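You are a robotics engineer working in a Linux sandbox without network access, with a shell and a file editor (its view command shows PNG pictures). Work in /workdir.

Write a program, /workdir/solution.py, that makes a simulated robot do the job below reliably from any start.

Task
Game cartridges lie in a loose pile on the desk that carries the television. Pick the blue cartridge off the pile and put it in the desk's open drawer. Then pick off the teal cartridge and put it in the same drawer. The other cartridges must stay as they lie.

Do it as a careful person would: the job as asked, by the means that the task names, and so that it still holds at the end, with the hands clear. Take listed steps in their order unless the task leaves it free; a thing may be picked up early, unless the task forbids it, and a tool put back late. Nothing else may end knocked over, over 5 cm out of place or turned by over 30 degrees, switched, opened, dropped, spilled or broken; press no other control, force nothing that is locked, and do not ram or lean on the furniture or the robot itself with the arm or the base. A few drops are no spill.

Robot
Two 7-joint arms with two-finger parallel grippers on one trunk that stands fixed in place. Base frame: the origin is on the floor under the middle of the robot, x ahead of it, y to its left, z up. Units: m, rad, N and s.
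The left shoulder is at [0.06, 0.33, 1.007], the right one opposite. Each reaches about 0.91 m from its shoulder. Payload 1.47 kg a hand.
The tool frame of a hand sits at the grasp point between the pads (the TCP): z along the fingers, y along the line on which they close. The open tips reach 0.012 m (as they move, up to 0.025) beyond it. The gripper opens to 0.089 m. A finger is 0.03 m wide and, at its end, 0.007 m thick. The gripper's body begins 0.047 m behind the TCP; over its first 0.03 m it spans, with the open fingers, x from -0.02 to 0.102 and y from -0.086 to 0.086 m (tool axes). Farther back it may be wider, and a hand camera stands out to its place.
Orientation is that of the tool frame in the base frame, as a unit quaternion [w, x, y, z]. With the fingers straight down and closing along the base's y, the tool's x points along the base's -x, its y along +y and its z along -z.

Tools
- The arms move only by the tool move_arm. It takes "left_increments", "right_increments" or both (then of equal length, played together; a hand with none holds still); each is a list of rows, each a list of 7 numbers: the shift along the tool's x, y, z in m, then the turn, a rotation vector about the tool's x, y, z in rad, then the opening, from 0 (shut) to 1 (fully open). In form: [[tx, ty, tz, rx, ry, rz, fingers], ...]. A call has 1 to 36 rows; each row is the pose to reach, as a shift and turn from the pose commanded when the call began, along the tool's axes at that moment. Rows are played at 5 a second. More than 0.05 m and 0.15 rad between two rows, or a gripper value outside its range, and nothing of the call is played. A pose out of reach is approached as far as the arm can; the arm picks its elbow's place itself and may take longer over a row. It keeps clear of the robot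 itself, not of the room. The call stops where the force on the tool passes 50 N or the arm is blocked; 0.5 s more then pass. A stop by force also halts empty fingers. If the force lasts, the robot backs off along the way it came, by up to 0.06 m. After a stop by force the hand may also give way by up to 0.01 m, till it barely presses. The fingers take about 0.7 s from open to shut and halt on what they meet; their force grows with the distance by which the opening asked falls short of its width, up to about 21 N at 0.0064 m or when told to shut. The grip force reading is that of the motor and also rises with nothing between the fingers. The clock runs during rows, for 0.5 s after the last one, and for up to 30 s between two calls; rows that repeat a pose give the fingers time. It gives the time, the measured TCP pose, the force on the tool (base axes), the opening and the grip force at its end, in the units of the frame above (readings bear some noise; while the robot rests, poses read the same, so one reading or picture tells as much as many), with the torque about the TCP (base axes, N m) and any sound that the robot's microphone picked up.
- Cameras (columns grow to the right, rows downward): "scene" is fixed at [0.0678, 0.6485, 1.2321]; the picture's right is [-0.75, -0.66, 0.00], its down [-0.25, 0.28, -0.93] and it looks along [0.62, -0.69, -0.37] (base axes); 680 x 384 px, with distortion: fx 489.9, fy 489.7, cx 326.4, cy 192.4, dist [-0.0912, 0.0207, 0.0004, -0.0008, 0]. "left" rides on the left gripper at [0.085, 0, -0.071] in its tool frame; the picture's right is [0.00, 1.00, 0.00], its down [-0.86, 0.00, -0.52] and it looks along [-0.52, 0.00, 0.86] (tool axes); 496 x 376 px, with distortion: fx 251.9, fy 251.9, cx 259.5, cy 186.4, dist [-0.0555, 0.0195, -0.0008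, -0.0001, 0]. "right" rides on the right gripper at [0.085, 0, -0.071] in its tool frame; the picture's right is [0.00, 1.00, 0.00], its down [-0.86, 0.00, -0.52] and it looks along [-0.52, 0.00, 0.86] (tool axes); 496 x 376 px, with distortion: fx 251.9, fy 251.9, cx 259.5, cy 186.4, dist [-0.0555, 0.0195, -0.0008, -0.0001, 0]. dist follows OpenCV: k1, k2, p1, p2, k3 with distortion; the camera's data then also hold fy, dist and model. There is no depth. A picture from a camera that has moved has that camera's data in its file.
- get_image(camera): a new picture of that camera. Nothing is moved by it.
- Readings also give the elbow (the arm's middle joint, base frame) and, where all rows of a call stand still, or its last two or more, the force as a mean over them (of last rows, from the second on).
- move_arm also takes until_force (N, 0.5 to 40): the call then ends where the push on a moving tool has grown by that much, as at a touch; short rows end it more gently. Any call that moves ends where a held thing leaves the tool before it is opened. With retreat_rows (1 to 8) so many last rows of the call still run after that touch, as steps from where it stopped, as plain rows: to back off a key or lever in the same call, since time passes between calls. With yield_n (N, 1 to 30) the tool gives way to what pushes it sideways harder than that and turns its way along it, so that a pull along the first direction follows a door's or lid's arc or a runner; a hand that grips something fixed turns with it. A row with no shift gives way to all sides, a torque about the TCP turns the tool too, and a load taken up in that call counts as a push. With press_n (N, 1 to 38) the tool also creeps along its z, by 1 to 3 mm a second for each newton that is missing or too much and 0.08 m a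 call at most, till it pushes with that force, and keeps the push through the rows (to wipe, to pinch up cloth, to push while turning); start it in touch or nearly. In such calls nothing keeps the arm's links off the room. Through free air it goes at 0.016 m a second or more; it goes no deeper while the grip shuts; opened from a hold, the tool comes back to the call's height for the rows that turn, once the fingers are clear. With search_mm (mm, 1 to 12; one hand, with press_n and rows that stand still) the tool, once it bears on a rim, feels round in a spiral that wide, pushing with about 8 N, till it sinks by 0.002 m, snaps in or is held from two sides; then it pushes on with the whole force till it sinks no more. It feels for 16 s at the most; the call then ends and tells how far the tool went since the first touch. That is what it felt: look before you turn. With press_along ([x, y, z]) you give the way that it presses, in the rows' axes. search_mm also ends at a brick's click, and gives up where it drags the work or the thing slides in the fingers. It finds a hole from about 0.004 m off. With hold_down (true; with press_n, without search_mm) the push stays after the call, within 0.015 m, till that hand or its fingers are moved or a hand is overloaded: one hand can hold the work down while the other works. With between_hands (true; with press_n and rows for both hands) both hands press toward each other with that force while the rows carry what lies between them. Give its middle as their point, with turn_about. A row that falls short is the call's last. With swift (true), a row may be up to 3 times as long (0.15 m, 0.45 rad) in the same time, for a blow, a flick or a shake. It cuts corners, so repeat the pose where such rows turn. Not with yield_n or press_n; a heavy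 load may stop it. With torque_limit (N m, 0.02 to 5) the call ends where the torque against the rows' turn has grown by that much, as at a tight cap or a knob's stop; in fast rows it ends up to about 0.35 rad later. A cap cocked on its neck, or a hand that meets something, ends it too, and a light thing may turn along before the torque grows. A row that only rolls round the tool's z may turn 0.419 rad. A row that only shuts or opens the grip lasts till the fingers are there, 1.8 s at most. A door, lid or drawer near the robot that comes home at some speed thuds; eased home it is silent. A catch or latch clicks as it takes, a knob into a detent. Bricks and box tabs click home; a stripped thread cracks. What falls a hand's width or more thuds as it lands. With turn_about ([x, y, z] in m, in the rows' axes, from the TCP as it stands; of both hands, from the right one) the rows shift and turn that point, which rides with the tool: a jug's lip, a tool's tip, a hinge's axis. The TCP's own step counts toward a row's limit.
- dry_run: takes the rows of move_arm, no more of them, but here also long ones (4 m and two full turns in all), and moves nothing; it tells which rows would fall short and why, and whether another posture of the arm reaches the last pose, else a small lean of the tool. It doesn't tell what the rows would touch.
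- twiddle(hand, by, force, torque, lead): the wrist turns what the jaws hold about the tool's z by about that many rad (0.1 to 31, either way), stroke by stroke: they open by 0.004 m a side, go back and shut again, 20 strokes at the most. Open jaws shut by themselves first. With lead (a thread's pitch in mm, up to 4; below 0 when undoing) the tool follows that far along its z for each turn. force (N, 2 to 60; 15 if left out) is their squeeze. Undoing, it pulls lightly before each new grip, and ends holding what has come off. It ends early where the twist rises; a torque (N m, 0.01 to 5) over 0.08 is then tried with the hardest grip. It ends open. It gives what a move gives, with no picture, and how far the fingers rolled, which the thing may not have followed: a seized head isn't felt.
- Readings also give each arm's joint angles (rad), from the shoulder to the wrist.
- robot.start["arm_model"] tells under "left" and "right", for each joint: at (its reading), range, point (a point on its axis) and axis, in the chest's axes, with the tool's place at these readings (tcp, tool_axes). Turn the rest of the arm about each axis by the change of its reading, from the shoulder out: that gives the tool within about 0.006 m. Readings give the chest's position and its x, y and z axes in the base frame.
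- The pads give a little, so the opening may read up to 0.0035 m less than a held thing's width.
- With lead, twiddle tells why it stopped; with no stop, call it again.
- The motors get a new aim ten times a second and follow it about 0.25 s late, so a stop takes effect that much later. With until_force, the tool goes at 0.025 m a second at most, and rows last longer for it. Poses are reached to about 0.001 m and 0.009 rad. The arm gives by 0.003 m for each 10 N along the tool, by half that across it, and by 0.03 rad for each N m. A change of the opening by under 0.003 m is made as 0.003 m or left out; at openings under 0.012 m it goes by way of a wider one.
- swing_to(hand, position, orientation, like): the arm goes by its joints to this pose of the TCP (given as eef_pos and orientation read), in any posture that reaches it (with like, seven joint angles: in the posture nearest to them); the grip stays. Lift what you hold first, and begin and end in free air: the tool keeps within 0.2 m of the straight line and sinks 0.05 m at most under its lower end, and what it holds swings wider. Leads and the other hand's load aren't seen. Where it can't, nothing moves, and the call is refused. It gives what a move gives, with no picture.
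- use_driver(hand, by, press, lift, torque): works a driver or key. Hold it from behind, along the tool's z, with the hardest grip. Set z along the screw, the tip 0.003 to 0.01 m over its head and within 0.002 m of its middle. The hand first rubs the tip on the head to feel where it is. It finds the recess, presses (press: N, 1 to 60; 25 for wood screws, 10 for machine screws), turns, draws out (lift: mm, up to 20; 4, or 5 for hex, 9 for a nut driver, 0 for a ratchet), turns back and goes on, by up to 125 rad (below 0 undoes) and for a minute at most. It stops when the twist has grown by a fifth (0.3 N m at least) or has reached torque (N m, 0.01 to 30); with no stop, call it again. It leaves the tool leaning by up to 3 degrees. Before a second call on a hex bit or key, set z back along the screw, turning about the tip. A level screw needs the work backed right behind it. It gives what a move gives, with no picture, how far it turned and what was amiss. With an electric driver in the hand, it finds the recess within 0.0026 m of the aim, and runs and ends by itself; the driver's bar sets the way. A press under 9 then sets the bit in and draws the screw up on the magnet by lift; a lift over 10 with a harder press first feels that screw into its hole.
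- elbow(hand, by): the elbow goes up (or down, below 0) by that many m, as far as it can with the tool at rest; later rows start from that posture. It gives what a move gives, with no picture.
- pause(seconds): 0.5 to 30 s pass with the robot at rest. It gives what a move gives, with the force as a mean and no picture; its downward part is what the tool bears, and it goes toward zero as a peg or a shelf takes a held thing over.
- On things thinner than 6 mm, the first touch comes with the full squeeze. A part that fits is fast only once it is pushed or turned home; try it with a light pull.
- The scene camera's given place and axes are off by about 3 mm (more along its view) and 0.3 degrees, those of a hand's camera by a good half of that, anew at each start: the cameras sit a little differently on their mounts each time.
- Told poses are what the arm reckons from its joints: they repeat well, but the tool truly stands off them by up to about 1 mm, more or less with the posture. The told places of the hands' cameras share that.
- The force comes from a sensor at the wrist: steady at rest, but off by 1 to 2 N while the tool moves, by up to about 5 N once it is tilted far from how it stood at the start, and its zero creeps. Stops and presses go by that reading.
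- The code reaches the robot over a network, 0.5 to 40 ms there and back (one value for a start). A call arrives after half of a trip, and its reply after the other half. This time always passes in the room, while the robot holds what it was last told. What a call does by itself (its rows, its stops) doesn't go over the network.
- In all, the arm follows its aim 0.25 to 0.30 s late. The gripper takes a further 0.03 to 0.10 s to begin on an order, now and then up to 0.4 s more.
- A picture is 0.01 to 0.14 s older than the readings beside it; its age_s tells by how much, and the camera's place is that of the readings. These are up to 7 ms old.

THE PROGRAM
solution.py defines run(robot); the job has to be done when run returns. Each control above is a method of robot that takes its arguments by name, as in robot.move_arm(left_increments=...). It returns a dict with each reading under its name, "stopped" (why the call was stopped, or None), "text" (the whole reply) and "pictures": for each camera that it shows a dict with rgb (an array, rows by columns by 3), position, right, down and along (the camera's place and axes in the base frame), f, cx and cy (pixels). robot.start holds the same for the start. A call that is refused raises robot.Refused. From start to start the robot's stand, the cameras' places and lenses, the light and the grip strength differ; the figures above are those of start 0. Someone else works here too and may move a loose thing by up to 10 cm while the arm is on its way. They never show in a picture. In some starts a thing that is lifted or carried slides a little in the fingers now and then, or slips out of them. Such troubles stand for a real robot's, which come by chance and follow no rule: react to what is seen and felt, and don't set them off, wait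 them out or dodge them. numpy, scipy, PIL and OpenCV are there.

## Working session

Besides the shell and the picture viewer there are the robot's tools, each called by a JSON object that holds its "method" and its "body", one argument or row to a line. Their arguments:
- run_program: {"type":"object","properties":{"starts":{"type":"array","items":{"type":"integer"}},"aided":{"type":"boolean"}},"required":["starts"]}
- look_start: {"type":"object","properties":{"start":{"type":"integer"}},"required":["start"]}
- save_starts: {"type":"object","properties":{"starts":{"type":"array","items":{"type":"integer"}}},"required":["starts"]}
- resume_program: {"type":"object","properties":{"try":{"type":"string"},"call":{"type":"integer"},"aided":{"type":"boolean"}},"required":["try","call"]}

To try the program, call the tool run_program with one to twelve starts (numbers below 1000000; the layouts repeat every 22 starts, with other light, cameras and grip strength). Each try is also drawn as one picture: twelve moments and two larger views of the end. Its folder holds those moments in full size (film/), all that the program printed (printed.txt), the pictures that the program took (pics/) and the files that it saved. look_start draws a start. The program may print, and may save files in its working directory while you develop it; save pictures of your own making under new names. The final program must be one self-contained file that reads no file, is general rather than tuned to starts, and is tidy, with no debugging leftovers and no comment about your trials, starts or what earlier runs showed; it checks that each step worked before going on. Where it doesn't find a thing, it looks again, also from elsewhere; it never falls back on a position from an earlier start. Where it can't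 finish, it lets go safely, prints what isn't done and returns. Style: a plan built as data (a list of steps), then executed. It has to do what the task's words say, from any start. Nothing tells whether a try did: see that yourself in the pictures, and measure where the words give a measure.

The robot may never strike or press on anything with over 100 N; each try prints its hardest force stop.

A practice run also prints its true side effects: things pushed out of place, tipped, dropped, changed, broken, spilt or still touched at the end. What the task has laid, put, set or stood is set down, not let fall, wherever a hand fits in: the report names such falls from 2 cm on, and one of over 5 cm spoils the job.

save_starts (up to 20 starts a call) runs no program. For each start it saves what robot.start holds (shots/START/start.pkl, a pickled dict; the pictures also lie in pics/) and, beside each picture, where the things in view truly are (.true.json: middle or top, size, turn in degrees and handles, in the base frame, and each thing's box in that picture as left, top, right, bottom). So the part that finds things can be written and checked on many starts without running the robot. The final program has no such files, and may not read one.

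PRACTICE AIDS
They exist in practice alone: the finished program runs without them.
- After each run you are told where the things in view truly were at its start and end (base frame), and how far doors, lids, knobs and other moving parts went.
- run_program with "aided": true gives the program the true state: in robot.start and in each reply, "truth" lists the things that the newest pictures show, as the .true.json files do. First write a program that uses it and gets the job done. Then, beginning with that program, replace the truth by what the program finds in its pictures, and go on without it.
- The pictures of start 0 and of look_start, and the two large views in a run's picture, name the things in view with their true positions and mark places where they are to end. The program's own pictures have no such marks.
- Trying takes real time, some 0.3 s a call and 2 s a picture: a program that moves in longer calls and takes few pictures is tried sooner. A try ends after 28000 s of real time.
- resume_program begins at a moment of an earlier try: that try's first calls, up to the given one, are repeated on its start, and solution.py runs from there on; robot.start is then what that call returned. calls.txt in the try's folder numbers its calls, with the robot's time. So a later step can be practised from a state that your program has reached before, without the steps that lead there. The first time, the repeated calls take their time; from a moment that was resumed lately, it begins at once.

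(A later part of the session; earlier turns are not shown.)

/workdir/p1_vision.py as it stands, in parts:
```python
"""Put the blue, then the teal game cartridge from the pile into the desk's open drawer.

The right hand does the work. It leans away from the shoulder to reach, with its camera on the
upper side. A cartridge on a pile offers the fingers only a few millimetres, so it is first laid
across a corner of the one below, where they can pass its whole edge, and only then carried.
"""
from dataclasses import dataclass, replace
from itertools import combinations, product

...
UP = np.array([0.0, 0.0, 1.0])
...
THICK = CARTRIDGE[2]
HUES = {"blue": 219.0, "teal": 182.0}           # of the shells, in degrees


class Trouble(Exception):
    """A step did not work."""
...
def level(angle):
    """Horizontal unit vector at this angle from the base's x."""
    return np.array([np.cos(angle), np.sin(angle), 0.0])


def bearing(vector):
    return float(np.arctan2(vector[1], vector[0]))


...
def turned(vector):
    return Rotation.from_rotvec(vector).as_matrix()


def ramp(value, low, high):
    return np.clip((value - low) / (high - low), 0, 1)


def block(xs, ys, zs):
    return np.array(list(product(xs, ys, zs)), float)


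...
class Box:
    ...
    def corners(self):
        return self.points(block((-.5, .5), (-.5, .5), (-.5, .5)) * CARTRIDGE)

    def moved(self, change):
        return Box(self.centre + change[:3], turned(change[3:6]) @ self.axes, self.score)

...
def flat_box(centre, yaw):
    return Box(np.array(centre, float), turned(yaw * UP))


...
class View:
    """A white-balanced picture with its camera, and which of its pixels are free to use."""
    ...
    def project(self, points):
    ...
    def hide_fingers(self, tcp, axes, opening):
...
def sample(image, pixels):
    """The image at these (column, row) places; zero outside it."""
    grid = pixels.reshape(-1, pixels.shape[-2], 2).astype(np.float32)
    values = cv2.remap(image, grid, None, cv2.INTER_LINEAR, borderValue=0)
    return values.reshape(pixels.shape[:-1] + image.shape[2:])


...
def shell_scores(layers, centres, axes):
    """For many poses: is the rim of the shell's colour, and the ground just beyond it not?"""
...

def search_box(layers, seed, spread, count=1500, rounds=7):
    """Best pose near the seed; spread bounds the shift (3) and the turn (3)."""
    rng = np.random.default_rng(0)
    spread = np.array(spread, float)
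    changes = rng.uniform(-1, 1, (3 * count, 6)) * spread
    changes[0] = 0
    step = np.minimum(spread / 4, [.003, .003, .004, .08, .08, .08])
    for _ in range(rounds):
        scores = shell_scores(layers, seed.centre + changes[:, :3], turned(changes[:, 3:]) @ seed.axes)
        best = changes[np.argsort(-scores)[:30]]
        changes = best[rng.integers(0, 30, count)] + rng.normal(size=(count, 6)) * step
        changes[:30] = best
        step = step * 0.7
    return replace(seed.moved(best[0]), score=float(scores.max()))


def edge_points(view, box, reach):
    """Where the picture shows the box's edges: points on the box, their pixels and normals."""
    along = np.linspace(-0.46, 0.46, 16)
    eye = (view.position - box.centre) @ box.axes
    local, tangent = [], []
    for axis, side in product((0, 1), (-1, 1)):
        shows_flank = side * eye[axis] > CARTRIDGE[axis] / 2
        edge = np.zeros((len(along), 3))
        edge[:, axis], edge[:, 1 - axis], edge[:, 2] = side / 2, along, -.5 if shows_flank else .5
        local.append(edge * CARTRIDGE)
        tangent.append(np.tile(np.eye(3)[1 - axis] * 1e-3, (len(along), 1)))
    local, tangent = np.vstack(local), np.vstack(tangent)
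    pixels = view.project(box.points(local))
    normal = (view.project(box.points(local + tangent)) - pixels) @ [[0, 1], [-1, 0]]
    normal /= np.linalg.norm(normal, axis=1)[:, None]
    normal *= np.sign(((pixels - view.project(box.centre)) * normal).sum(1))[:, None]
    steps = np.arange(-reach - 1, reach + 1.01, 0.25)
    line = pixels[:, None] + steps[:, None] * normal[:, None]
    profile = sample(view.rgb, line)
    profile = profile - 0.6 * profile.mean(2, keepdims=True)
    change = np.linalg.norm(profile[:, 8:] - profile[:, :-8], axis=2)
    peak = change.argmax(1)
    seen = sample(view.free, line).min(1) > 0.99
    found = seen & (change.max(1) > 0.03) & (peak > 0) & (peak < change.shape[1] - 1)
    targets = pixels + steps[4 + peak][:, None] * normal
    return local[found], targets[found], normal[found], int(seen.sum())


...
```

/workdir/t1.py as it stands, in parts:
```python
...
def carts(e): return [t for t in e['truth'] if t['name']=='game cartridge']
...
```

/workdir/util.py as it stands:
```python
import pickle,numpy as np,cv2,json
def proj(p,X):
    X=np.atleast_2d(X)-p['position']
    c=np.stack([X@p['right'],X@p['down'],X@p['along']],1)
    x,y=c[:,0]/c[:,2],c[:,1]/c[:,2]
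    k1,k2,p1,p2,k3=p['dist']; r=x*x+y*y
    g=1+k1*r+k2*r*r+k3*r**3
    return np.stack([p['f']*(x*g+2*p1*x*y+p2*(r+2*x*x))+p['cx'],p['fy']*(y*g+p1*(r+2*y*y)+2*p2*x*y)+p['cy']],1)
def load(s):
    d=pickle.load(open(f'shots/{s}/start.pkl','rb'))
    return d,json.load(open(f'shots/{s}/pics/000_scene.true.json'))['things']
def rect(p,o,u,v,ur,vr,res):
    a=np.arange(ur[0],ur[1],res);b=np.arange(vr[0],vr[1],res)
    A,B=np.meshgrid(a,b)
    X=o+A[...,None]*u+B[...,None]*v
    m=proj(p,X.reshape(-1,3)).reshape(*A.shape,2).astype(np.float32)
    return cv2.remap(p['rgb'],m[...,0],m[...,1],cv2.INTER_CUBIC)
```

View /workdir/view/a.png

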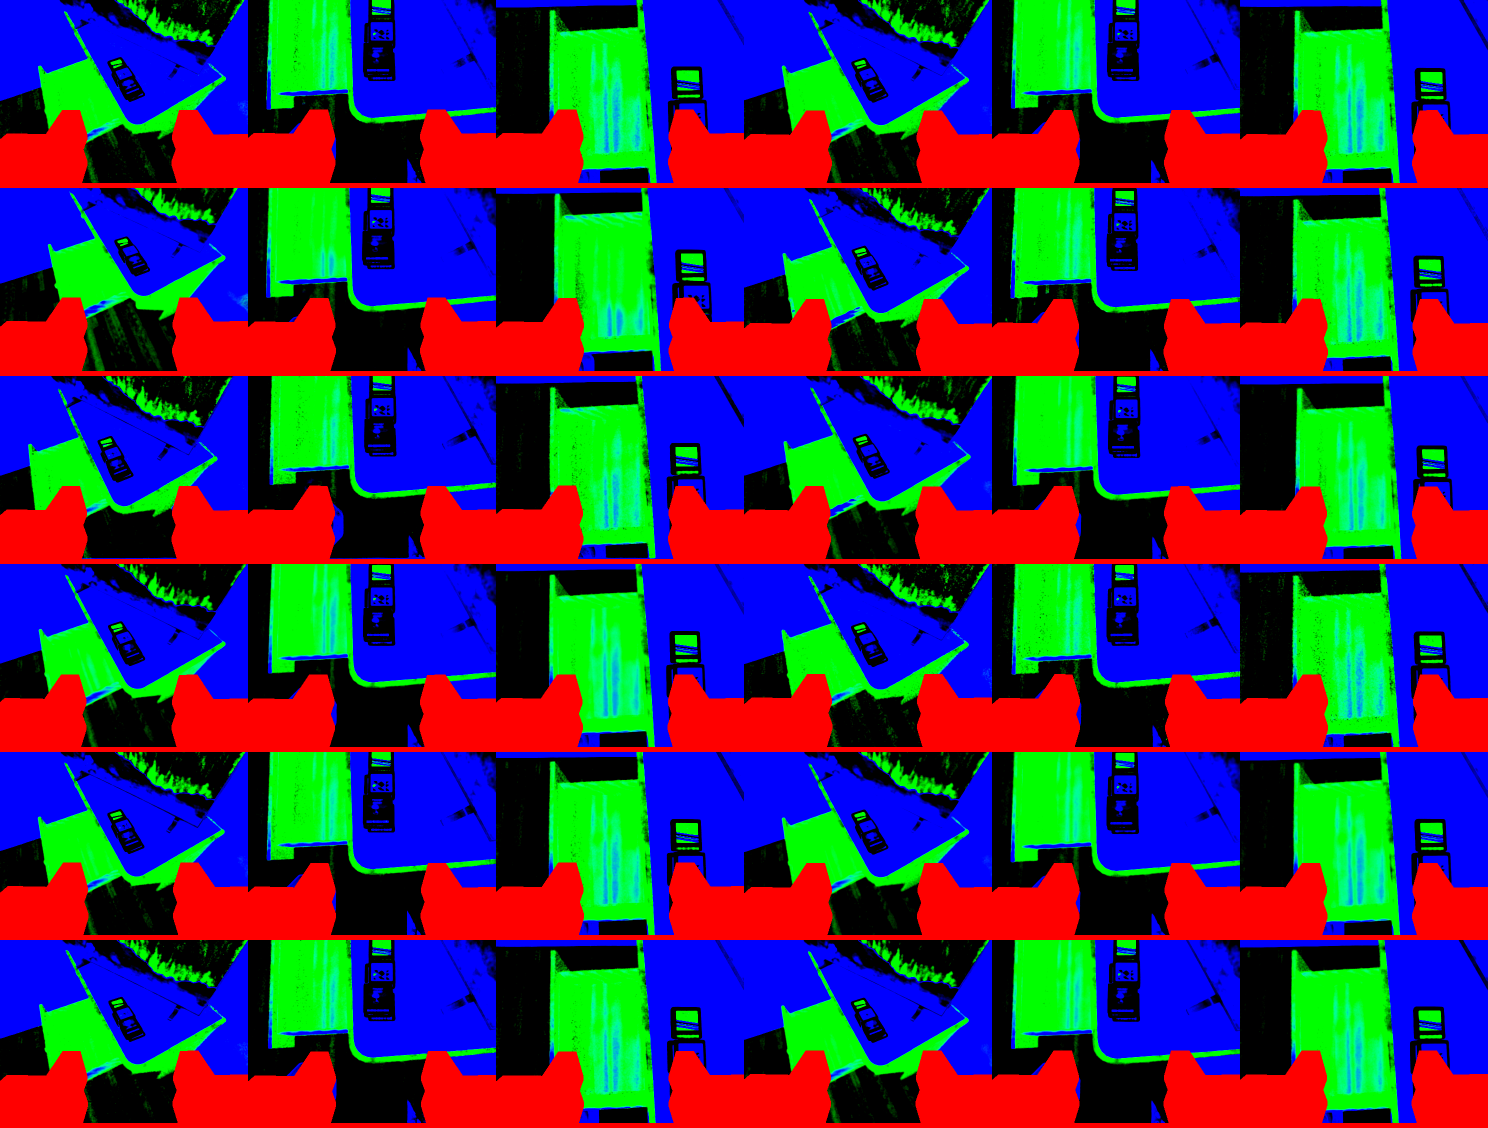

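```bash
cd /workdir && cat > t3.py <<'E'
from p1_vision import *
from util import load
import matplotlib; matplotlib.use('Agg')
E
python3 t3.py 2>&1 | tail -1; cat > t3.py <<'E'
from p1_vision import *
from util import load
def ori(head,tilt):
    h=level(head);z=np.sin(tilt)*h-np.cos(tilt)*UP;x=np.cos(tilt)*h+np.sin(tilt)*UP
    return np.stack([x,np.cross(z,x),z],1)
HAND=np.vstack([block((-.015,.015),(-.052,.052),(.017,-.02)),block((-.012,.012),(-.084,.084),(-.04,-.055,-.07)),
  block((-.026,.026),(-.047,.047),(-.047,)),block((-.04,.04),(-.047,0,.047),(-.09,-.12,-.15,-.18)),block((-.058,),(-.018,.018),(-.083,-.095,-.108,-.12)),
  block((.06,.104),(-.025,.025),(-.055,-.09))])
sh=np.array([.06,-.33,1.007])
for s in (0,2):
  d,t=load(s);o=np.array(t[1]['top']);a=np.radians(48);u=level(a);v=level(a-np.pi/2)
  for tl in (28,36,44):
    print('start',s,'tilt',tl,' rows v=-.10...04; cols u=-.15...06 ; best heading if margin>8mm')
    for vv in np.arange(-.09,.031,.015):
        line=''
        for uu in np.arange(-.15,.061,.01):
            best=(-1,0)
            for hd in range(-50,140,10):
                R=ori(np.radians(hd),np.radians(tl));p=o+uu*u+vv*v+.021*UP
                c=p-.2468*R[:,2]-sh;al=c@R[:,2];m=.6488-np.hypot(al,np.linalg.norm(c-al*R[:,2])-.076)
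                B=flat_box(p+.005*level(np.radians(hd))-.008*UP,np.radians(hd)).corners()
                P=np.vstack([p+HAND@R.T,B])-o;U,V,Z=P@u,P@v,P[:,2]+o[2]
                f=lambda a,b:np.hypot(np.maximum(a,0),np.maximum(b,0)).min()
                m=min(m,f(U+.185,Z-.76),f(.185-U,Z-.76),f(V+.14,Z-.77),f(.08-V,Z-.80))
                best=max(best,(m,hd))
            line+=('%4d'%best[1] if best[0]>.008 else '   .')
        print('%6.3f'%vv,line)
E
python3 t3.py
```

```text
ModuleNotFoundError: No module named 'matplotlib'
start 0 tilt 28  rows v=-.10...04; cols u=-.15...06 ; best heading if margin>8mm
-0.090    .   .   .   .   .   .   .   .   .   .   .   .   .   .   .   .   .   .   .   .   .   .
-0.075    .   .   .   .   .   .   .   .   .   .   .   .   .   .   .   .   .   .   .   .   .   .
-0.060    .   .   .   .   .   .   .   .   .   .   .   .   .   .   .   .   .   .   .   .   .   .
-0.045    .   .   .   .   .   .   .   .   .   .   .   .   .   .   .   .   .   .   .   .   .   .
-0.030    .   .   .   .   .   .   .  20   .   .   .   .   .   .   .   .   .   .   .   .   .   .
-0.015    .   .   .   .   .   .   .  20   .   .   .   .   .   .   .   .   .   .   .   .   .   .
 0.000    .   .   .   .   .   .   .   .   .   .   .   .   .   .   .   .   .   .   .   .   .   .
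 0.015    .   .   .   .   .   .   .   .   .   .   .   .   .   .   .   .   .   .   .   .   .   .
 0.030    .   .   .   .   .   .   .   .   .   .   .   .   .   .   .   .   .   .   .   .   .   .
start 0 tilt 36  rows v=-.10...04; cols u=-.15...06 ; best heading if margin>8mm
-0.090    .   .   .   .   .   .   .   .   .   .   .   .   .   .   .   .   .   .   .   .   .   .
-0.075    .   .   .   .   .   .   .   .   .   .   .   .   .   .   .   .   .   .   .   .   .   .
-0.060    .   .   .   .   .   .   .   .   .   .   .   .   .   .   .   .   .   .   .   .   .   .
-0.045    .   .   .   .   .   .   .   .   .   .   .   .   .   .   .   .   .   .   .   .   .   .
-0.030    .   .   .   .   .   .   .   .  10  20   .   .   .   .   .   .   .   .   .   .   .   .
-0.015    .   .   .   .   .   .   .   0  10   .   .   .   .   .   .   .   .   .   .   .   .   .
 0.000    .   .   .   .   .   .   .   0   .   .   .   .   .   .   .   .   .   .   .   .   .   .
 0.015    .   .   .   .   .   .   .   .   .   .   .   .   .   .   .   .   .   .   .   .   .   .
 0.030    .   .   .   .   .   .   .   .   .   .   .   .   .   .   .   .   .   .   .   .   .   .
start 0 tilt 44  rows v=-.10...04; cols u=-.15...06 ; best heading if margin>8mm
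-0.090    .   .   .   .   .   .   .   .   .   .   .   .   .   .   .   .   .   .   .   .   .   .
-0.075    .   .   .   .   .   .   .   .   .   .   .   .   .   .   .   .   .   .   .   .   .   .
-0.060    .   .   .   .   .   .   .   .   .   .   .   .   .   .   .   .   .   .   .   .   .   .
-0.045    .   .   .   .   .   .   .   .   .   .  50   .   .   .   .   .   .   .   .   .   .   .
-0.030    .   .   .   .   .   .   .   .   .   .  30   .   .   .   .   .   .   .   .   .   .   .
-0.015    .   .   .   .   .   .   .   .   .   .  30   .   .   .   .   .   .   .   .   .   .   .
 0.000    .   .   .   .   .   .   .   .   .   .   .   .   .   .   .   .   .   .   .   .   .   .
 0.015    .   .   .   .   .   .   .   .   .   .   .   .   .   .   .   .   .   .   .   .   .   .
 0.030    .   .   .   .   .   .   .   .   .   .   .   .   .   .   .   .   .   .   .   .   .   .
start 2 tilt 28  rows v=-.10...04; cols u=-.15...06 ; best heading if margin>8mm
-0.090    .   .   .   .   .   .   .   .   .   .   .   .   .   .   .   .   .   .   .   .   .   .
-0.075    .   .   .   .   .   .   . 110 100 100  90   .   .   .   .   .   .   .   .   .   .   .
-0.060    .   .   .   .   .   .   .  90  90  90  80  80   .   .   .   .   .   .   .   .   .   .
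-0.045    .   .   .   .   .   .   .  90  90  80  70  70  60  50   .   .   .   .   .   .   .   .
-0.030    .   .   .   .   .   .   .  10   0  50  50  50  50  40   .   .   .   .   .   .   .   .
-0.015    .   .   .   .   .   .   .  10  10  10  10  20  30  40   .   .   .   .   .   .   .   .
 0.000    .   .   .   .   .   .   .  10  10  10  10  10  20   .   .   .   .   .   .   .   .   .
 0.015    .   .   .   .   .   .   .   .   .   .   .   .   .   .   .   .   .   .   .   .   .   .
 0.030    .   .   .   .   .   .   .   .   .   .   .   .   .   .   .   .   .   .   .   .   .   .
start 2 tilt 36  rows v=-.10...04; cols u=-.15...06 ; best heading if margin>8mm
-0.090    .   .   .   .   .   .   .   .   .   .   .   .   .   .   .   .   .   .   .   .   .   .
-0.075    .   .   .   .   .   .   .   .  90  90  90  90   .   .   .   .   .   .   .   .   .   .
-0.060    .   .   .   .   .   .   .   . 100  90  90  80  80  80   .   .   .   .   .   .   .   .
-0.045    .   .   .   .   .   .   .   .  90  80  80  70  70  70  60  50   .   .   .   .   .   .
-0.030    .   .   .   .   .   .   .   .  10  20  50  50  50  50  40  40   .   .   .   .   .   .
-0.015    .   .   .   .   .   .   .   0   0  10  10  20  20  20  30  40   .   .   .   .   .   .
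 0.000    .   .   .   .   .   .   . -30 -20   0   0   0  10  10  20   .   .   .   .   .   .   .
 0.015    .   .   .   .   .   .   . -30   0   0   0   0   0   .   .   .   .   .   .   .   .   .
 0.030    .   .   .   .   .   .   .   .   .   .   .   .   .   .   .   .   .   .   .   .   .   .
start 2 tilt 44  rows v=-.10...04; cols u=-.15...06 ; best heading if margin>8mm
-0.090    .   .   .   .   .   .   .   .   .   .   .   .   .   .   .   .   .   .   .   .   .   .
-0.075    .   .   .   .   .   .   .   .   .  90  90  90  90   .   .   .   .   .   .   .   .   .
-0.060    .   .   .   .   .   .   .   .   .   .  80  80  80  80  70  70   .   .   .   .   .   .
-0.045    .   .   .   .   .   .   .   .   .   .  70  70  70  70  70  60  50   .   .   .   .   .
-0.030    .   .   .   .   .   .   .   .   .   .  30  50  50  50  50  50  40   .   .   .   .   .
-0.015    .   .   .   .   .   .   .   .   .   0  20  20  20  20  20  30  40   .   .   .   .   .
 0.000    .   .   .   .   .   .   . -30 -10   0  10  10  10  10  10  20   .   .   .   .   .   .
 0.015    .   .   .   .   .   .   . -30 -20 -20 -10 -10  10  10  10   .   .   .   .   .   .   .
 0.030    .   .   .   .   .   .   .   .   .   .   .   .   .   .   .   .   .   .   .   .   .   .
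```

```bash
cd /workdir && python3 -c "
from util import *
d,t=load(0)
for x in t[:3]: print(x)
print(d['arm_model']['left']['range'],d['arm_model']['left']['at'])
" && sed -i 's/^sh=.*/sh=np.array([.06,.33,1.007])/; s/for tl in (28,36,44)/for tl in (38,44)/; s/np.arange(-.15,.061,.01)/np.arange(-.10,.141,.015)/; s/range(-50,140,10)/range(-90,100,10)/; s/>.008 else/>.014 else/' t3.py && cat >> t3.py <<'E'
for p in ([.805,-.06,.837],[.806,-.073,.825]):
  for hd in (0,-10):
    o=[]
    for tl in (30,35,40,45,50,55):
        R=ori(np.radians(hd),np.radians(tl));c=p-.2468*R[:,2]-sh;al=c@R[:,2];o.append((tl,round(float(.6488-np.hypot(al,np.linalg.norm(c-al*R[:,2])-.076)),3)))
    print(p,hd,o)
E
python3 t3.py
```

```text
{'name': 'game cartridge', 'centre': [0.843, -0.055, 0.83], 'size': [0.07, 0.012, 0.075], 'yaw': -45.0, 'tilt': 90, 'foot_top_z': [0.824, 0.836], 'box': [260, 179, 294, 195]}
{'name': 'near maple desk drawer compartment', 'top': [0.804, 0.156, 0.678], 'size': [0.36, 0.26], 'yaw': -132.0}
{'name': 'game cartridge', 'centre': [0.838, -0.06, 0.818], 'size': [0.07, 0.012, 0.075], 'yaw': -45.0, 'tilt': 90, 'foot_top_z': [0.812, 0.824], 'box': [263, 184, 297, 200]}
[[-3.05433, 3.05433], [-2.02458, 2.05949], [-3.05433, 3.05433], [-0.05236, 3.15905], [-3.05433, 3.05433], [-1.65806, 3.10669], [-3.05433, 3.05433]] [1.30079, -0.36111, -0.82868, 1.98514, -0.26738, 1.41249, -2.59775]
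start 0 tilt 38  rows v=-.10...04; cols u=-.15...06 ; best heading if margin>8mm
-0.090    .   .   .   .   .   .   .   .   .   .   .   .   .   .   .   .   .
-0.075    .   .   .   .   .   .   .   .   .   .   .   .   .   .   .   .   .
-0.060    .   .   .   .   .   .   .   .   .   .   .   .   .   .   .   .   .
-0.045    .   .   .   .  60  60  60  60  60   .   .   .   .   .   .   .   .
-0.030    .   .   .   .  50  50  50  50  50  40  40  40  40   .   .   .   .
-0.015  -90 -90 -90  10  20  20  20  20  20  20  20  20  20  20  10   .   .
 0.000  -90 -80 -80   0   0   0   0   0   0   0   0   0   0 -10   0   .   .
 0.015    . -50 -40 -40 -40 -40 -40 -40 -40 -40 -40 -40 -30   .   .   .   .
 0.030    .   .   .   .   .   .   .   .   .   .   .   .   .   .   .   .   .
start 0 tilt 44  rows v=-.10...04; cols u=-.15...06 ; best heading if margin>8mm
-0.090    .   .   .   .   .   .   .   .   .   .   .   .   .   .   .   .   .
-0.075    .   .   .   .   .   .   .   .   .   .   .   .   .   .   .   .   .
-0.060    .   .   .   .   .   .   .   .   .   .   .   .   .   .   .   .   .
-0.045    .   .   .   .  60  60  60  60  60   .   .   .   .   .   .   .   .
-0.030    .   .   .   .  50  50  50  50  50  50  40  40  40  40   .   .   .
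-0.015    .   .   .   .  20  20  20  20  20  20  20  20  20  20  20   .   .
 0.000  -90 -90   .   .  10  10  10  10  10  10  10  10  10  10  10   .   .
 0.015    . -50 -40 -40 -40 -40 -40 -40 -40 -40 -40 -40 -30   .   .   .   .
 0.030    .   .   .   .   .   .   .   .   .   .   .   .   .   .   .   .   .
start 2 tilt 38  rows v=-.10...04; cols u=-.15...06 ; best heading if margin>8mm
-0.090    .   .   .   .   .   .   .   .   .   .   .   .   .   .   .   .   .
-0.075    .   .   .   .   .   .   .   .   .   .   .   .   .   .   .   .   .
-0.060    .   .   .  90  90  90  90  90  90  80  80  80  80  80   .   .   .
-0.045    .   .   .  80  70  70  70  70  70  70  70  70  70  70  70   .   .
-0.030    .   .   .   .  50  50  50  50  50  50  50  50  50  50  50  50   .
-0.015  -90 -90 -90  10  20  20  20  20  20  20  20  20  20  20  20   .   .
 0.000  -90 -90 -90 -90 -90 -90 -90 -90 -90   0   0   0   0   0   0   .   .
 0.015    . -50 -40 -40 -40 -40 -40 -40 -40 -40 -40 -40 -40   .   .   .   .
 0.030    .   .   .   .   .   .   .   .   .   .   .   .   .   .   .   .   .
start 2 tilt 44  rows v=-.10...04; cols u=-.15...06 ; best heading if margin>8mm
-0.090    .   .   .   .   .   .   .   .   .   .   .   .   .   .   .   .   .
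-0.075    .   .   .   .   .   .   .   .   .   .   .   .   .   .   .   .   .
-0.060    .   .   .   .  80  80  80  80  80  80  80  80  80   .   .   .   .
-0.045    .   .   .   .  70  70  70  70  70  70  70  70  70  70  70   .   .
-0.030    .   .   .   .  50  50  50  50  50  50  50  50  50  50  50  50   .
-0.015    .   .   .   .  20  20  20  20  20  20  20  20  20  20  20   .   .
 0.000  -90 -90 -90 -90  10  10  10  10  10  10  10  10  10  10  10   .   .
 0.015    . -50 -40 -40 -40 -40 -40 -40 -40 -40 -40 -40 -40   .   .   .   .
 0.030    .   .   .   .   .   .   .   .   .   .   .   .   .   .   .   .   .
[0.805, -0.06, 0.837] 0 [(30, -0.016), (35, -0.003), (40, 0.008), (45, 0.018), (50, 0.026), (55, 0.033)]
[0.805, -0.06, 0.837] -10 [(30, -0.008), (35, 0.006), (40, 0.018), (45, 0.028), (50, 0.036), (55, 0.042)]
[0.806, -0.073, 0.825] 0 [(30, -0.024), (35, -0.011), (40, 0.0), (45, 0.01), (50, 0.017), (55, 0.023)]
[0.806, -0.073, 0.825] -10 [(30, -0.016), (35, -0.002), (40, 0.01), (45, 0.019), (50, 0.027), (55, 0.033)]
```

```bash
cd /workdir
python3 - <<'E'
from util import *
import numpy as np
for s in range(0,40,3):
    d,t=load(s)
    print(s,np.round(d['left_eef_pos'],2),np.round(d['right_eef_pos'],2),np.round(d['left_joint angles'],1),np.round(d['right_joint angles'],1),np.round(d['left_orientation'],1),len(t))
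d,t=load(0);print(set(x['name'] for x in t));print(np.round(d['arm_model']['left']['point'],3))
import pickle,cv2
L={e['tag']:e for e in pickle.load(open('runs/006_start6/log.pkl','rb'))[::-1]}
p=L['SS']['pic'];print(p['position'])
im=p['rgb'].copy()
for y in (-.3,-.45,-.6):
  for x in (.3,.45,.6):
    for z in (.9,1.0,1.1):
      q=proj(p,[x,y,z])[0].astype(int);cv2.circle(im,tuple(int(a) for a in q),2,(255,0,0) if y==-.3 else (0,160,0) if y==-.45 else (0,0,255),-1)
cv2.imwrite('view/a.png',np.hstack([im,d['pictures']['scene']['rgb']])[...,::-1])
E
```

```text
0 [0.45 0.2  1.07] [ 0.37 -0.13  1.07] [ 1.3 -0.4 -0.8  2.  -0.3  1.4 -2.6] [ 1.  -0.4 -0.4  2.1 -0.1  1.4 -2.4] [0. 0. 1. 0.] 4
3 [0.43 0.18 1.07] [ 0.41 -0.21  1.02] [ 1.3 -0.4 -0.7  2.  -0.3  1.4 -2.5] [ 1.1 -0.5 -0.7  2.2 -0.3  1.3 -2.5] [0. 0. 1. 0.] 4
6 [0.42 0.2  1.1 ] [ 0.44 -0.14  1.06] [ 1.6 -0.7 -0.9  2.  -0.5  1.6 -2.3] [ 1.3 -0.3 -0.8  2.  -0.2  1.4 -2.5] [0. 0. 1. 0.] 4
9 [0.45 0.2  1.06] [ 0.44 -0.15  1.07] [ 1.3 -0.4 -0.8  2.  -0.3  1.4 -2.6] [ 1.1 -0.3 -0.6  2.  -0.2  1.4 -2.6] [0. 0. 1. 0.] 5
12 [0.44 0.16 1.04] [ 0.42 -0.2   1.03] [ 0.9 -0.2 -0.4  2.1 -0.1  1.3 -2.6] [ 1.1 -0.4 -0.7  2.2 -0.3  1.3 -2.5] [0. 0. 1. 0.] 6
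15 [0.36 0.15 1.11] [ 0.43 -0.16  1.03] [ 0.9 -0.5 -0.3  2.1 -0.1  1.5 -2.5] [ 1.2 -0.3 -0.6  2.1 -0.2  1.3 -2.6] [ 0.  0.  1. -0.] 5
18 [0.35 0.17 1.1 ] [ 0.37 -0.13  1.1 ] [ 1.1 -0.5 -0.5  2.1 -0.2  1.5 -2.4] [ 1.  -0.4 -0.3  2.  -0.1  1.5 -2.4] [0. 0. 1. 0.] 4
21 [0.42 0.19 1.03] [ 0.35 -0.17  1.12] [ 1.3 -0.4 -0.7  2.2 -0.3  1.3 -2.5] [ 1.1 -0.5 -0.4  2.  -0.2  1.6 -2.4] [ 0. -0.  1.  0.] 5
24 [0.34 0.19 1.11] [ 0.43 -0.16  1.04] [ 1.2 -0.6 -0.5  2.1 -0.3  1.6 -2.4] [ 1.2 -0.3 -0.6  2.1 -0.2  1.3 -2.6] [-0.  0.  1.  0.] 5
27 [0.46 0.26 1.02] [ 0.36 -0.16  1.09] [ 1.6 -0.7 -1.1  2.1 -0.6  1.5 -2.4] [ 1.1 -0.5 -0.4  2.1 -0.2  1.5 -2.4] [ 0.  0.  1. -0.] 5
30 [0.42 0.19 1.09] [ 0.36 -0.16  1.09] [ 1.3 -0.4 -0.7  2.  -0.3  1.5 -2.5] [ 1.1 -0.5 -0.4  2.1 -0.2  1.5 -2.4] [-0. -0.  1.  0.] 4
33 [0.36 0.16 1.12] [ 0.41 -0.21  1.05] [ 1.1 -0.5 -0.4  2.  -0.2  1.6 -2.4] [ 1.6 -0.7 -0.9  2.1 -0.5  1.5 -2.3] [0. 0. 1. 0.] 4
36 [0.43 0.16 1.06] [ 0.36 -0.16  1.11] [ 0.9 -0.3 -0.4  2.  -0.1  1.3 -2.6] [ 1.1 -0.5 -0.4  2.1 -0.2  1.6 -2.4] [0. 0. 1. 0.] 4
39 [0.43 0.18 1.08] [ 0.37 -0.14  1.12] [ 1.3 -0.4 -0.7  2.  -0.3  1.5 -2.5] [ 1.1 -0.4 -0.4  2.  -0.1  1.6 -2.4] [0. 0. 1. 0.] 4
{'near maple desk drawer compartment', 'game cartridge'}
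[[0.06  0.33  0.   ]
 [0.06  0.33  0.   ]
 [0.032 0.43  0.274]
 [0.078 0.408 0.287]
 [0.388 0.243 0.306]
 [0.388 0.243 0.306]
 [0.453 0.204 0.209]]
[0.2991 0.8644 1.1057]
```

View /workdir/view/a.png

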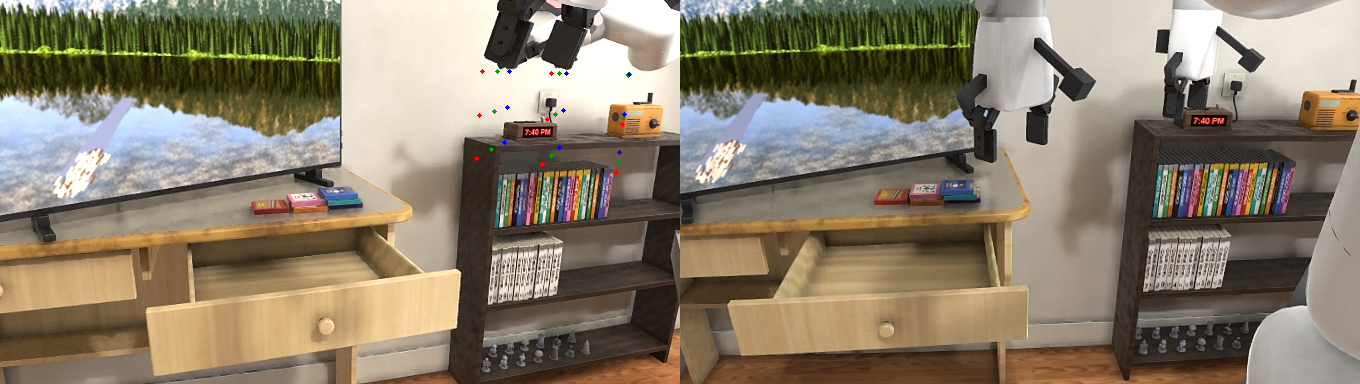

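```bash
cd /workdir && python3 - <<'E'
s=open('p1_vision.py').read()
head,rest=s.split('from dataclasses',1)
head='''"""Put the blue, then the teal game cartridge from the pile into the desk's open drawer.

The hands lean away from their shoulders to reach, with their cameras on the upper side; each move
goes to the hand that has the most room for it. A cartridge that lies flush on another offers the
fingers only a few millimetres, so it is first laid across a corner of the one below, where they
can pass its whole edge, and only then carried.
"""
'''
s=head+'from dataclasses'+rest
a=s.index('def search_box'); b=s.index('def edge_points')
s=s[:a]+'''def search_box(layers, seed, spread, count=1500, rounds=7):
    """Best pose near the seed; spread bounds the shift (3) and the turn (3)."""
    rng = np.random.default_rng(0)
    spread = np.array(spread, float)
    changes = rng.uniform(-1, 1, (3 * count, 6)) * spread
    changes[0] = 0
    step = np.minimum(spread / 4, [.003, .003, .004, .08, .08, .08])
    for _ in range(rounds):
        scores = shell_scores(layers, seed.centre + changes[:, :3], turned(changes[:, 3:]) @ seed.axes)
        best = changes[np.argsort(-scores)[:30]]
        changes = best[rng.integers(0, 30, count)] + rng.normal(size=(count, 6)) * step
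        changes[:30] = best
        step = step * 0.7
    return replace(seed.moved(best[0]), score=float(scores.max()))


'''+s[b:]
open('q1.py','w').write(s)
E
cat > q2.py <<'E'


# ---------------------------------------------------------------- finding the drawer

@dataclass
class Drawer:
    """The open part of the drawer. Its axes run across it, towards the desk and up."""
    middle: np.ndarray
    axes: np.ndarray
    half: np.ndarray        # of the free opening, across and towards the desk
    rim: float              # heights of the side walls, the front, the desk's top and the floor
    front: float
    top: float
    floor: float

    def local(self, points):
        return (points - self.middle) @ self.axes

    def holds(self, box):
        across, inward, height = self.local(box.centre)
        return abs(across) < self.half[0] and inward > -self.half[1] and self.floor - .02 < height < self.rim

    def room(self, points):
        """How far each set of points stays from the walls and the desk, on its way down as well."""
        across, inward, height = np.moveaxis(self.local(points), -1, 0)
        sides = ((self.half[0] - np.abs(across), self.rim), (self.half[1] + inward, self.front),
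                 (self.half[1] - inward, self.top))
        return np.min([np.hypot(np.maximum(gap, 0), np.maximum(height - top, 0)) for gap, top in sides],
                      (0, -1))


def pale_wood(view):
    return ramp(view.hue, 28, 35) * ramp(view.hue, 62, 52) * ramp(view.saturation, .12, .2)


def grey(view):
    return ramp(view.saturation, .28, .18) * ramp(view.value, .1, .2)


def beyond_drawer(view):
    return 1 - np.maximum(pale_wood(view), grey(view) * ramp(view.value, .45, .6))


def level_edge(layers, middle, angle, reach, heights):
    """The level edge, facing this way from the middle, where the layers' mask begins.

    Gives its contrast, its distance from the middle and its height.
    """
    distances = np.arange(0.03, 0.32, 0.002)
    points = (middle * [1, 1, 0] + heights[:, None, None, None] * UP + distances[:, None, None] * level(angle)
              + np.linspace(-reach, reach, 12)[:, None] * level(angle + np.pi / 2))
    contrast = 0
    for view, mask in layers:
        pixels = view.project(points)
        value, seen = sample(mask, pixels), sample(view.free, pixels)
        rise = value[:, 4:] + value[:, 3:-1] - value[:, 1:-3] - value[:, :-4]
        contrast = contrast + (rise * seen[:, 4:] * seen[:, :-4]).mean(2) / (2 * len(layers))
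    row, column = np.unravel_index(contrast.argmax(), contrast.shape)
    return contrast[row, column], distances[column + 2], heights[row]


def desk_edge(views, middle, angles, heights):
    """Which way from the drawer's middle the desk's top begins: the angle, and that edge."""
    layers = [(view, grey(view)) for view in views]
    edges = [(angle, level_edge(layers, middle, angle, 0.16, heights)) for angle in angles]
    return max(edges, key=lambda edge: edge[1][0])


def spot_drawer(views, pile):
    """The rough middle of the widest patch of pale wood below the pile, and the way to the desk."""
    steps = np.arange(-0.6, 0.6, 0.005)
    points = pile + block(steps, steps, (-0.07,)).reshape(len(steps), len(steps), 3)
    wood, seen = 0, 0
    for view in views:
        pixels = view.project(points)
        wood = wood + sample(np.maximum(pale_wood(view), 0.4 * grey(view)) * view.free, pixels)
        seen = seen + sample(view.free, pixels)
    patch = cv2.GaussianBlur(wood / np.maximum(seen, 2), (0, 0), 2) > 0.65
    depth = cv2.distanceTransform(patch.astype(np.uint8), cv2.DIST_L2, 5) * 0.005
    if depth.max() < 0.045:
        raise Trouble("no open drawer is in view")
    middle = points[depth > 0.7 * depth.max()].mean(0)
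    angles = bearing(pile - middle) + np.radians(np.arange(-75, 76, 3))
    return middle, desk_edge(views, middle, angles, pile[2] + np.arange(-.06, 0, .008))[0]


def measure_drawer(views, middle, angle):
    """The drawer from views above it; its floor is only a guess until it has been felt."""
    heights = middle[2] + np.arange(-.06, .07, .003)
    angle, desk = desk_edge(views, middle, angle + np.radians(np.arange(-6, 6.1, .5)), heights)
    layers = [(view, beyond_drawer(view)) for view in views]
    front = level_edge(layers, middle, angle + np.pi, 0.1, heights)
    ends = np.array([-front[1] + FRONT_WALL, desk[1] - DESK_BAND])
    middle = (middle + ends.mean() * level(angle)) * [1, 1, 0]
    right, left = (level_edge(layers, middle, angle + way, 0.08, heights) for way in (-np.pi / 2, np.pi / 2))
    if min(edge[0] for edge in (desk, front, right, left)) < 0.3 or abs(right[2] - left[2]) > 0.025:
        raise Trouble("the drawer's rim doesn't show clearly")
    axes = turned((angle - np.pi / 2) * UP)
    half = np.array([(right[1] + left[1]) / 2 - SIDE_WALL, np.ptp(ends) / 2])
    rim = (right[2] + left[2]) / 2
    return Drawer(middle + axes[:, 0] * (right[1] - left[1]) / 2, axes, half, rim, front[2], desk[2],
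                  rim - USUAL_DEPTH)
E
python3 - <<'E'
s=open('/workdir/q1.py').read()
s=s.replace('''HUES = {"blue": 219.0, "teal": 182.0}           # of the shells, in degrees
''','''HUES = {"blue": 219.0, "teal": 182.0}           # of the shells, in degrees
SIDE_WALL, FRONT_WALL, DESK_BAND = 0.013, 0.038, 0.017    # wood within the edges that show
USUAL_DEPTH = 0.08                              # of a drawer
''')
open('/workdir/q1.py','w').write(s)
E
cat q1.py q2.py > prog.py && cat > t4.py <<'E'
import pickle,time
from prog import *
from t1 import carts
def mk(e):
    v=View(e['pic']);h=e['cam']
    if h!='scene':
        q=e['st'][h+'_orientation'];v.hide_fingers(np.array(e['st'][h+'_eef_pos']),Rotation.from_quat([*q[1:],q[0]]).as_matrix(),e['st'][h+'_opening'])
    return v
if __name__=='__main__':
  for s in range(5,17):
    L={e['tag']:e for e in pickle.load(open(f'runs/006_start{s}/log.pkl','rb'))[::-1]}
    b=np.array(carts(L['SR'])[0]['centre']);o=np.array([t for t in L['D1']['truth'] if 'top' in t][0]['top'])
    A=turned(np.radians(48)*UP)*[1,-1,1];t0=time.time()
    m,a=spot_drawer([mk(L[k]) for k in('SL','SR')],b)
    print(s,np.round((m-o)@A,3),round(np.degrees(a),1),'%.1fs'%(time.time()-t0),end=' ')
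    try:
        d=measure_drawer([mk(L[k]) for k in('F1','D1','D2')],m,a);c=(d.middle-o)@A
        print(np.round([c[0]-d.half[0],c[0]+d.half[0],c[1]-d.half[1],c[1]+d.half[1],d.rim,d.front,d.top],3),round(np.degrees(bearing(d.axes[:,1])),1),'%.1fs'%(time.time()-t0))
    except Trouble as e: print(e)
E
python3 t4.py
```

```text
5 [ 0.049 -0.006  0.082] -42.6 0.1s the drawer's rim doesn't show clearly
6 [ 0.009 -0.012  0.082] -40.5 0.1s the drawer's rim doesn't show clearly
7 [ 0.066 -0.024  0.082] -42.4 0.1s [-0.189  0.195 -0.133  0.082  0.743  0.763  0.802] -41.4 0.6s
8 [ 0.048 -0.007  0.082] -42.4 0.1s [-0.191  0.201 -0.133  0.082  0.725  0.763  0.799] -41.9 0.6s
9 [ 0.05  -0.011  0.082] -41.9 0.1s [-0.189  0.201 -0.133  0.082  0.737  0.763  0.799] -41.9 0.6s
10 [ 0.046 -0.012  0.082] -41.1 0.1s [-0.189  0.187 -0.13   0.083  0.748  0.766  0.799] -42.1 0.6s
11 [ 0.051 -0.01   0.082] -42.2 0.1s the drawer's rim doesn't show clearly
12 [ 0.044 -0.011  0.082] -40.9 0.1s the drawer's rim doesn't show clearly
13 [ 0.05  -0.001  0.082] -40.5 0.1s [-0.195  0.185 -0.129  0.086  0.746  0.76   0.799] -41.5 0.6s
14 [ 0.049 -0.016  0.082] -41.2 0.1s the drawer's rim doesn't show clearly
15 [ 0.045 -0.018  0.082] -43.1 0.1s the drawer's rim doesn't show clearly
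16 [ 0.05  -0.011  0.082] -42.1 0.1s [-0.193  0.201 -0.132  0.081  0.739  0.769  0.802] -41.6 0.6s
```

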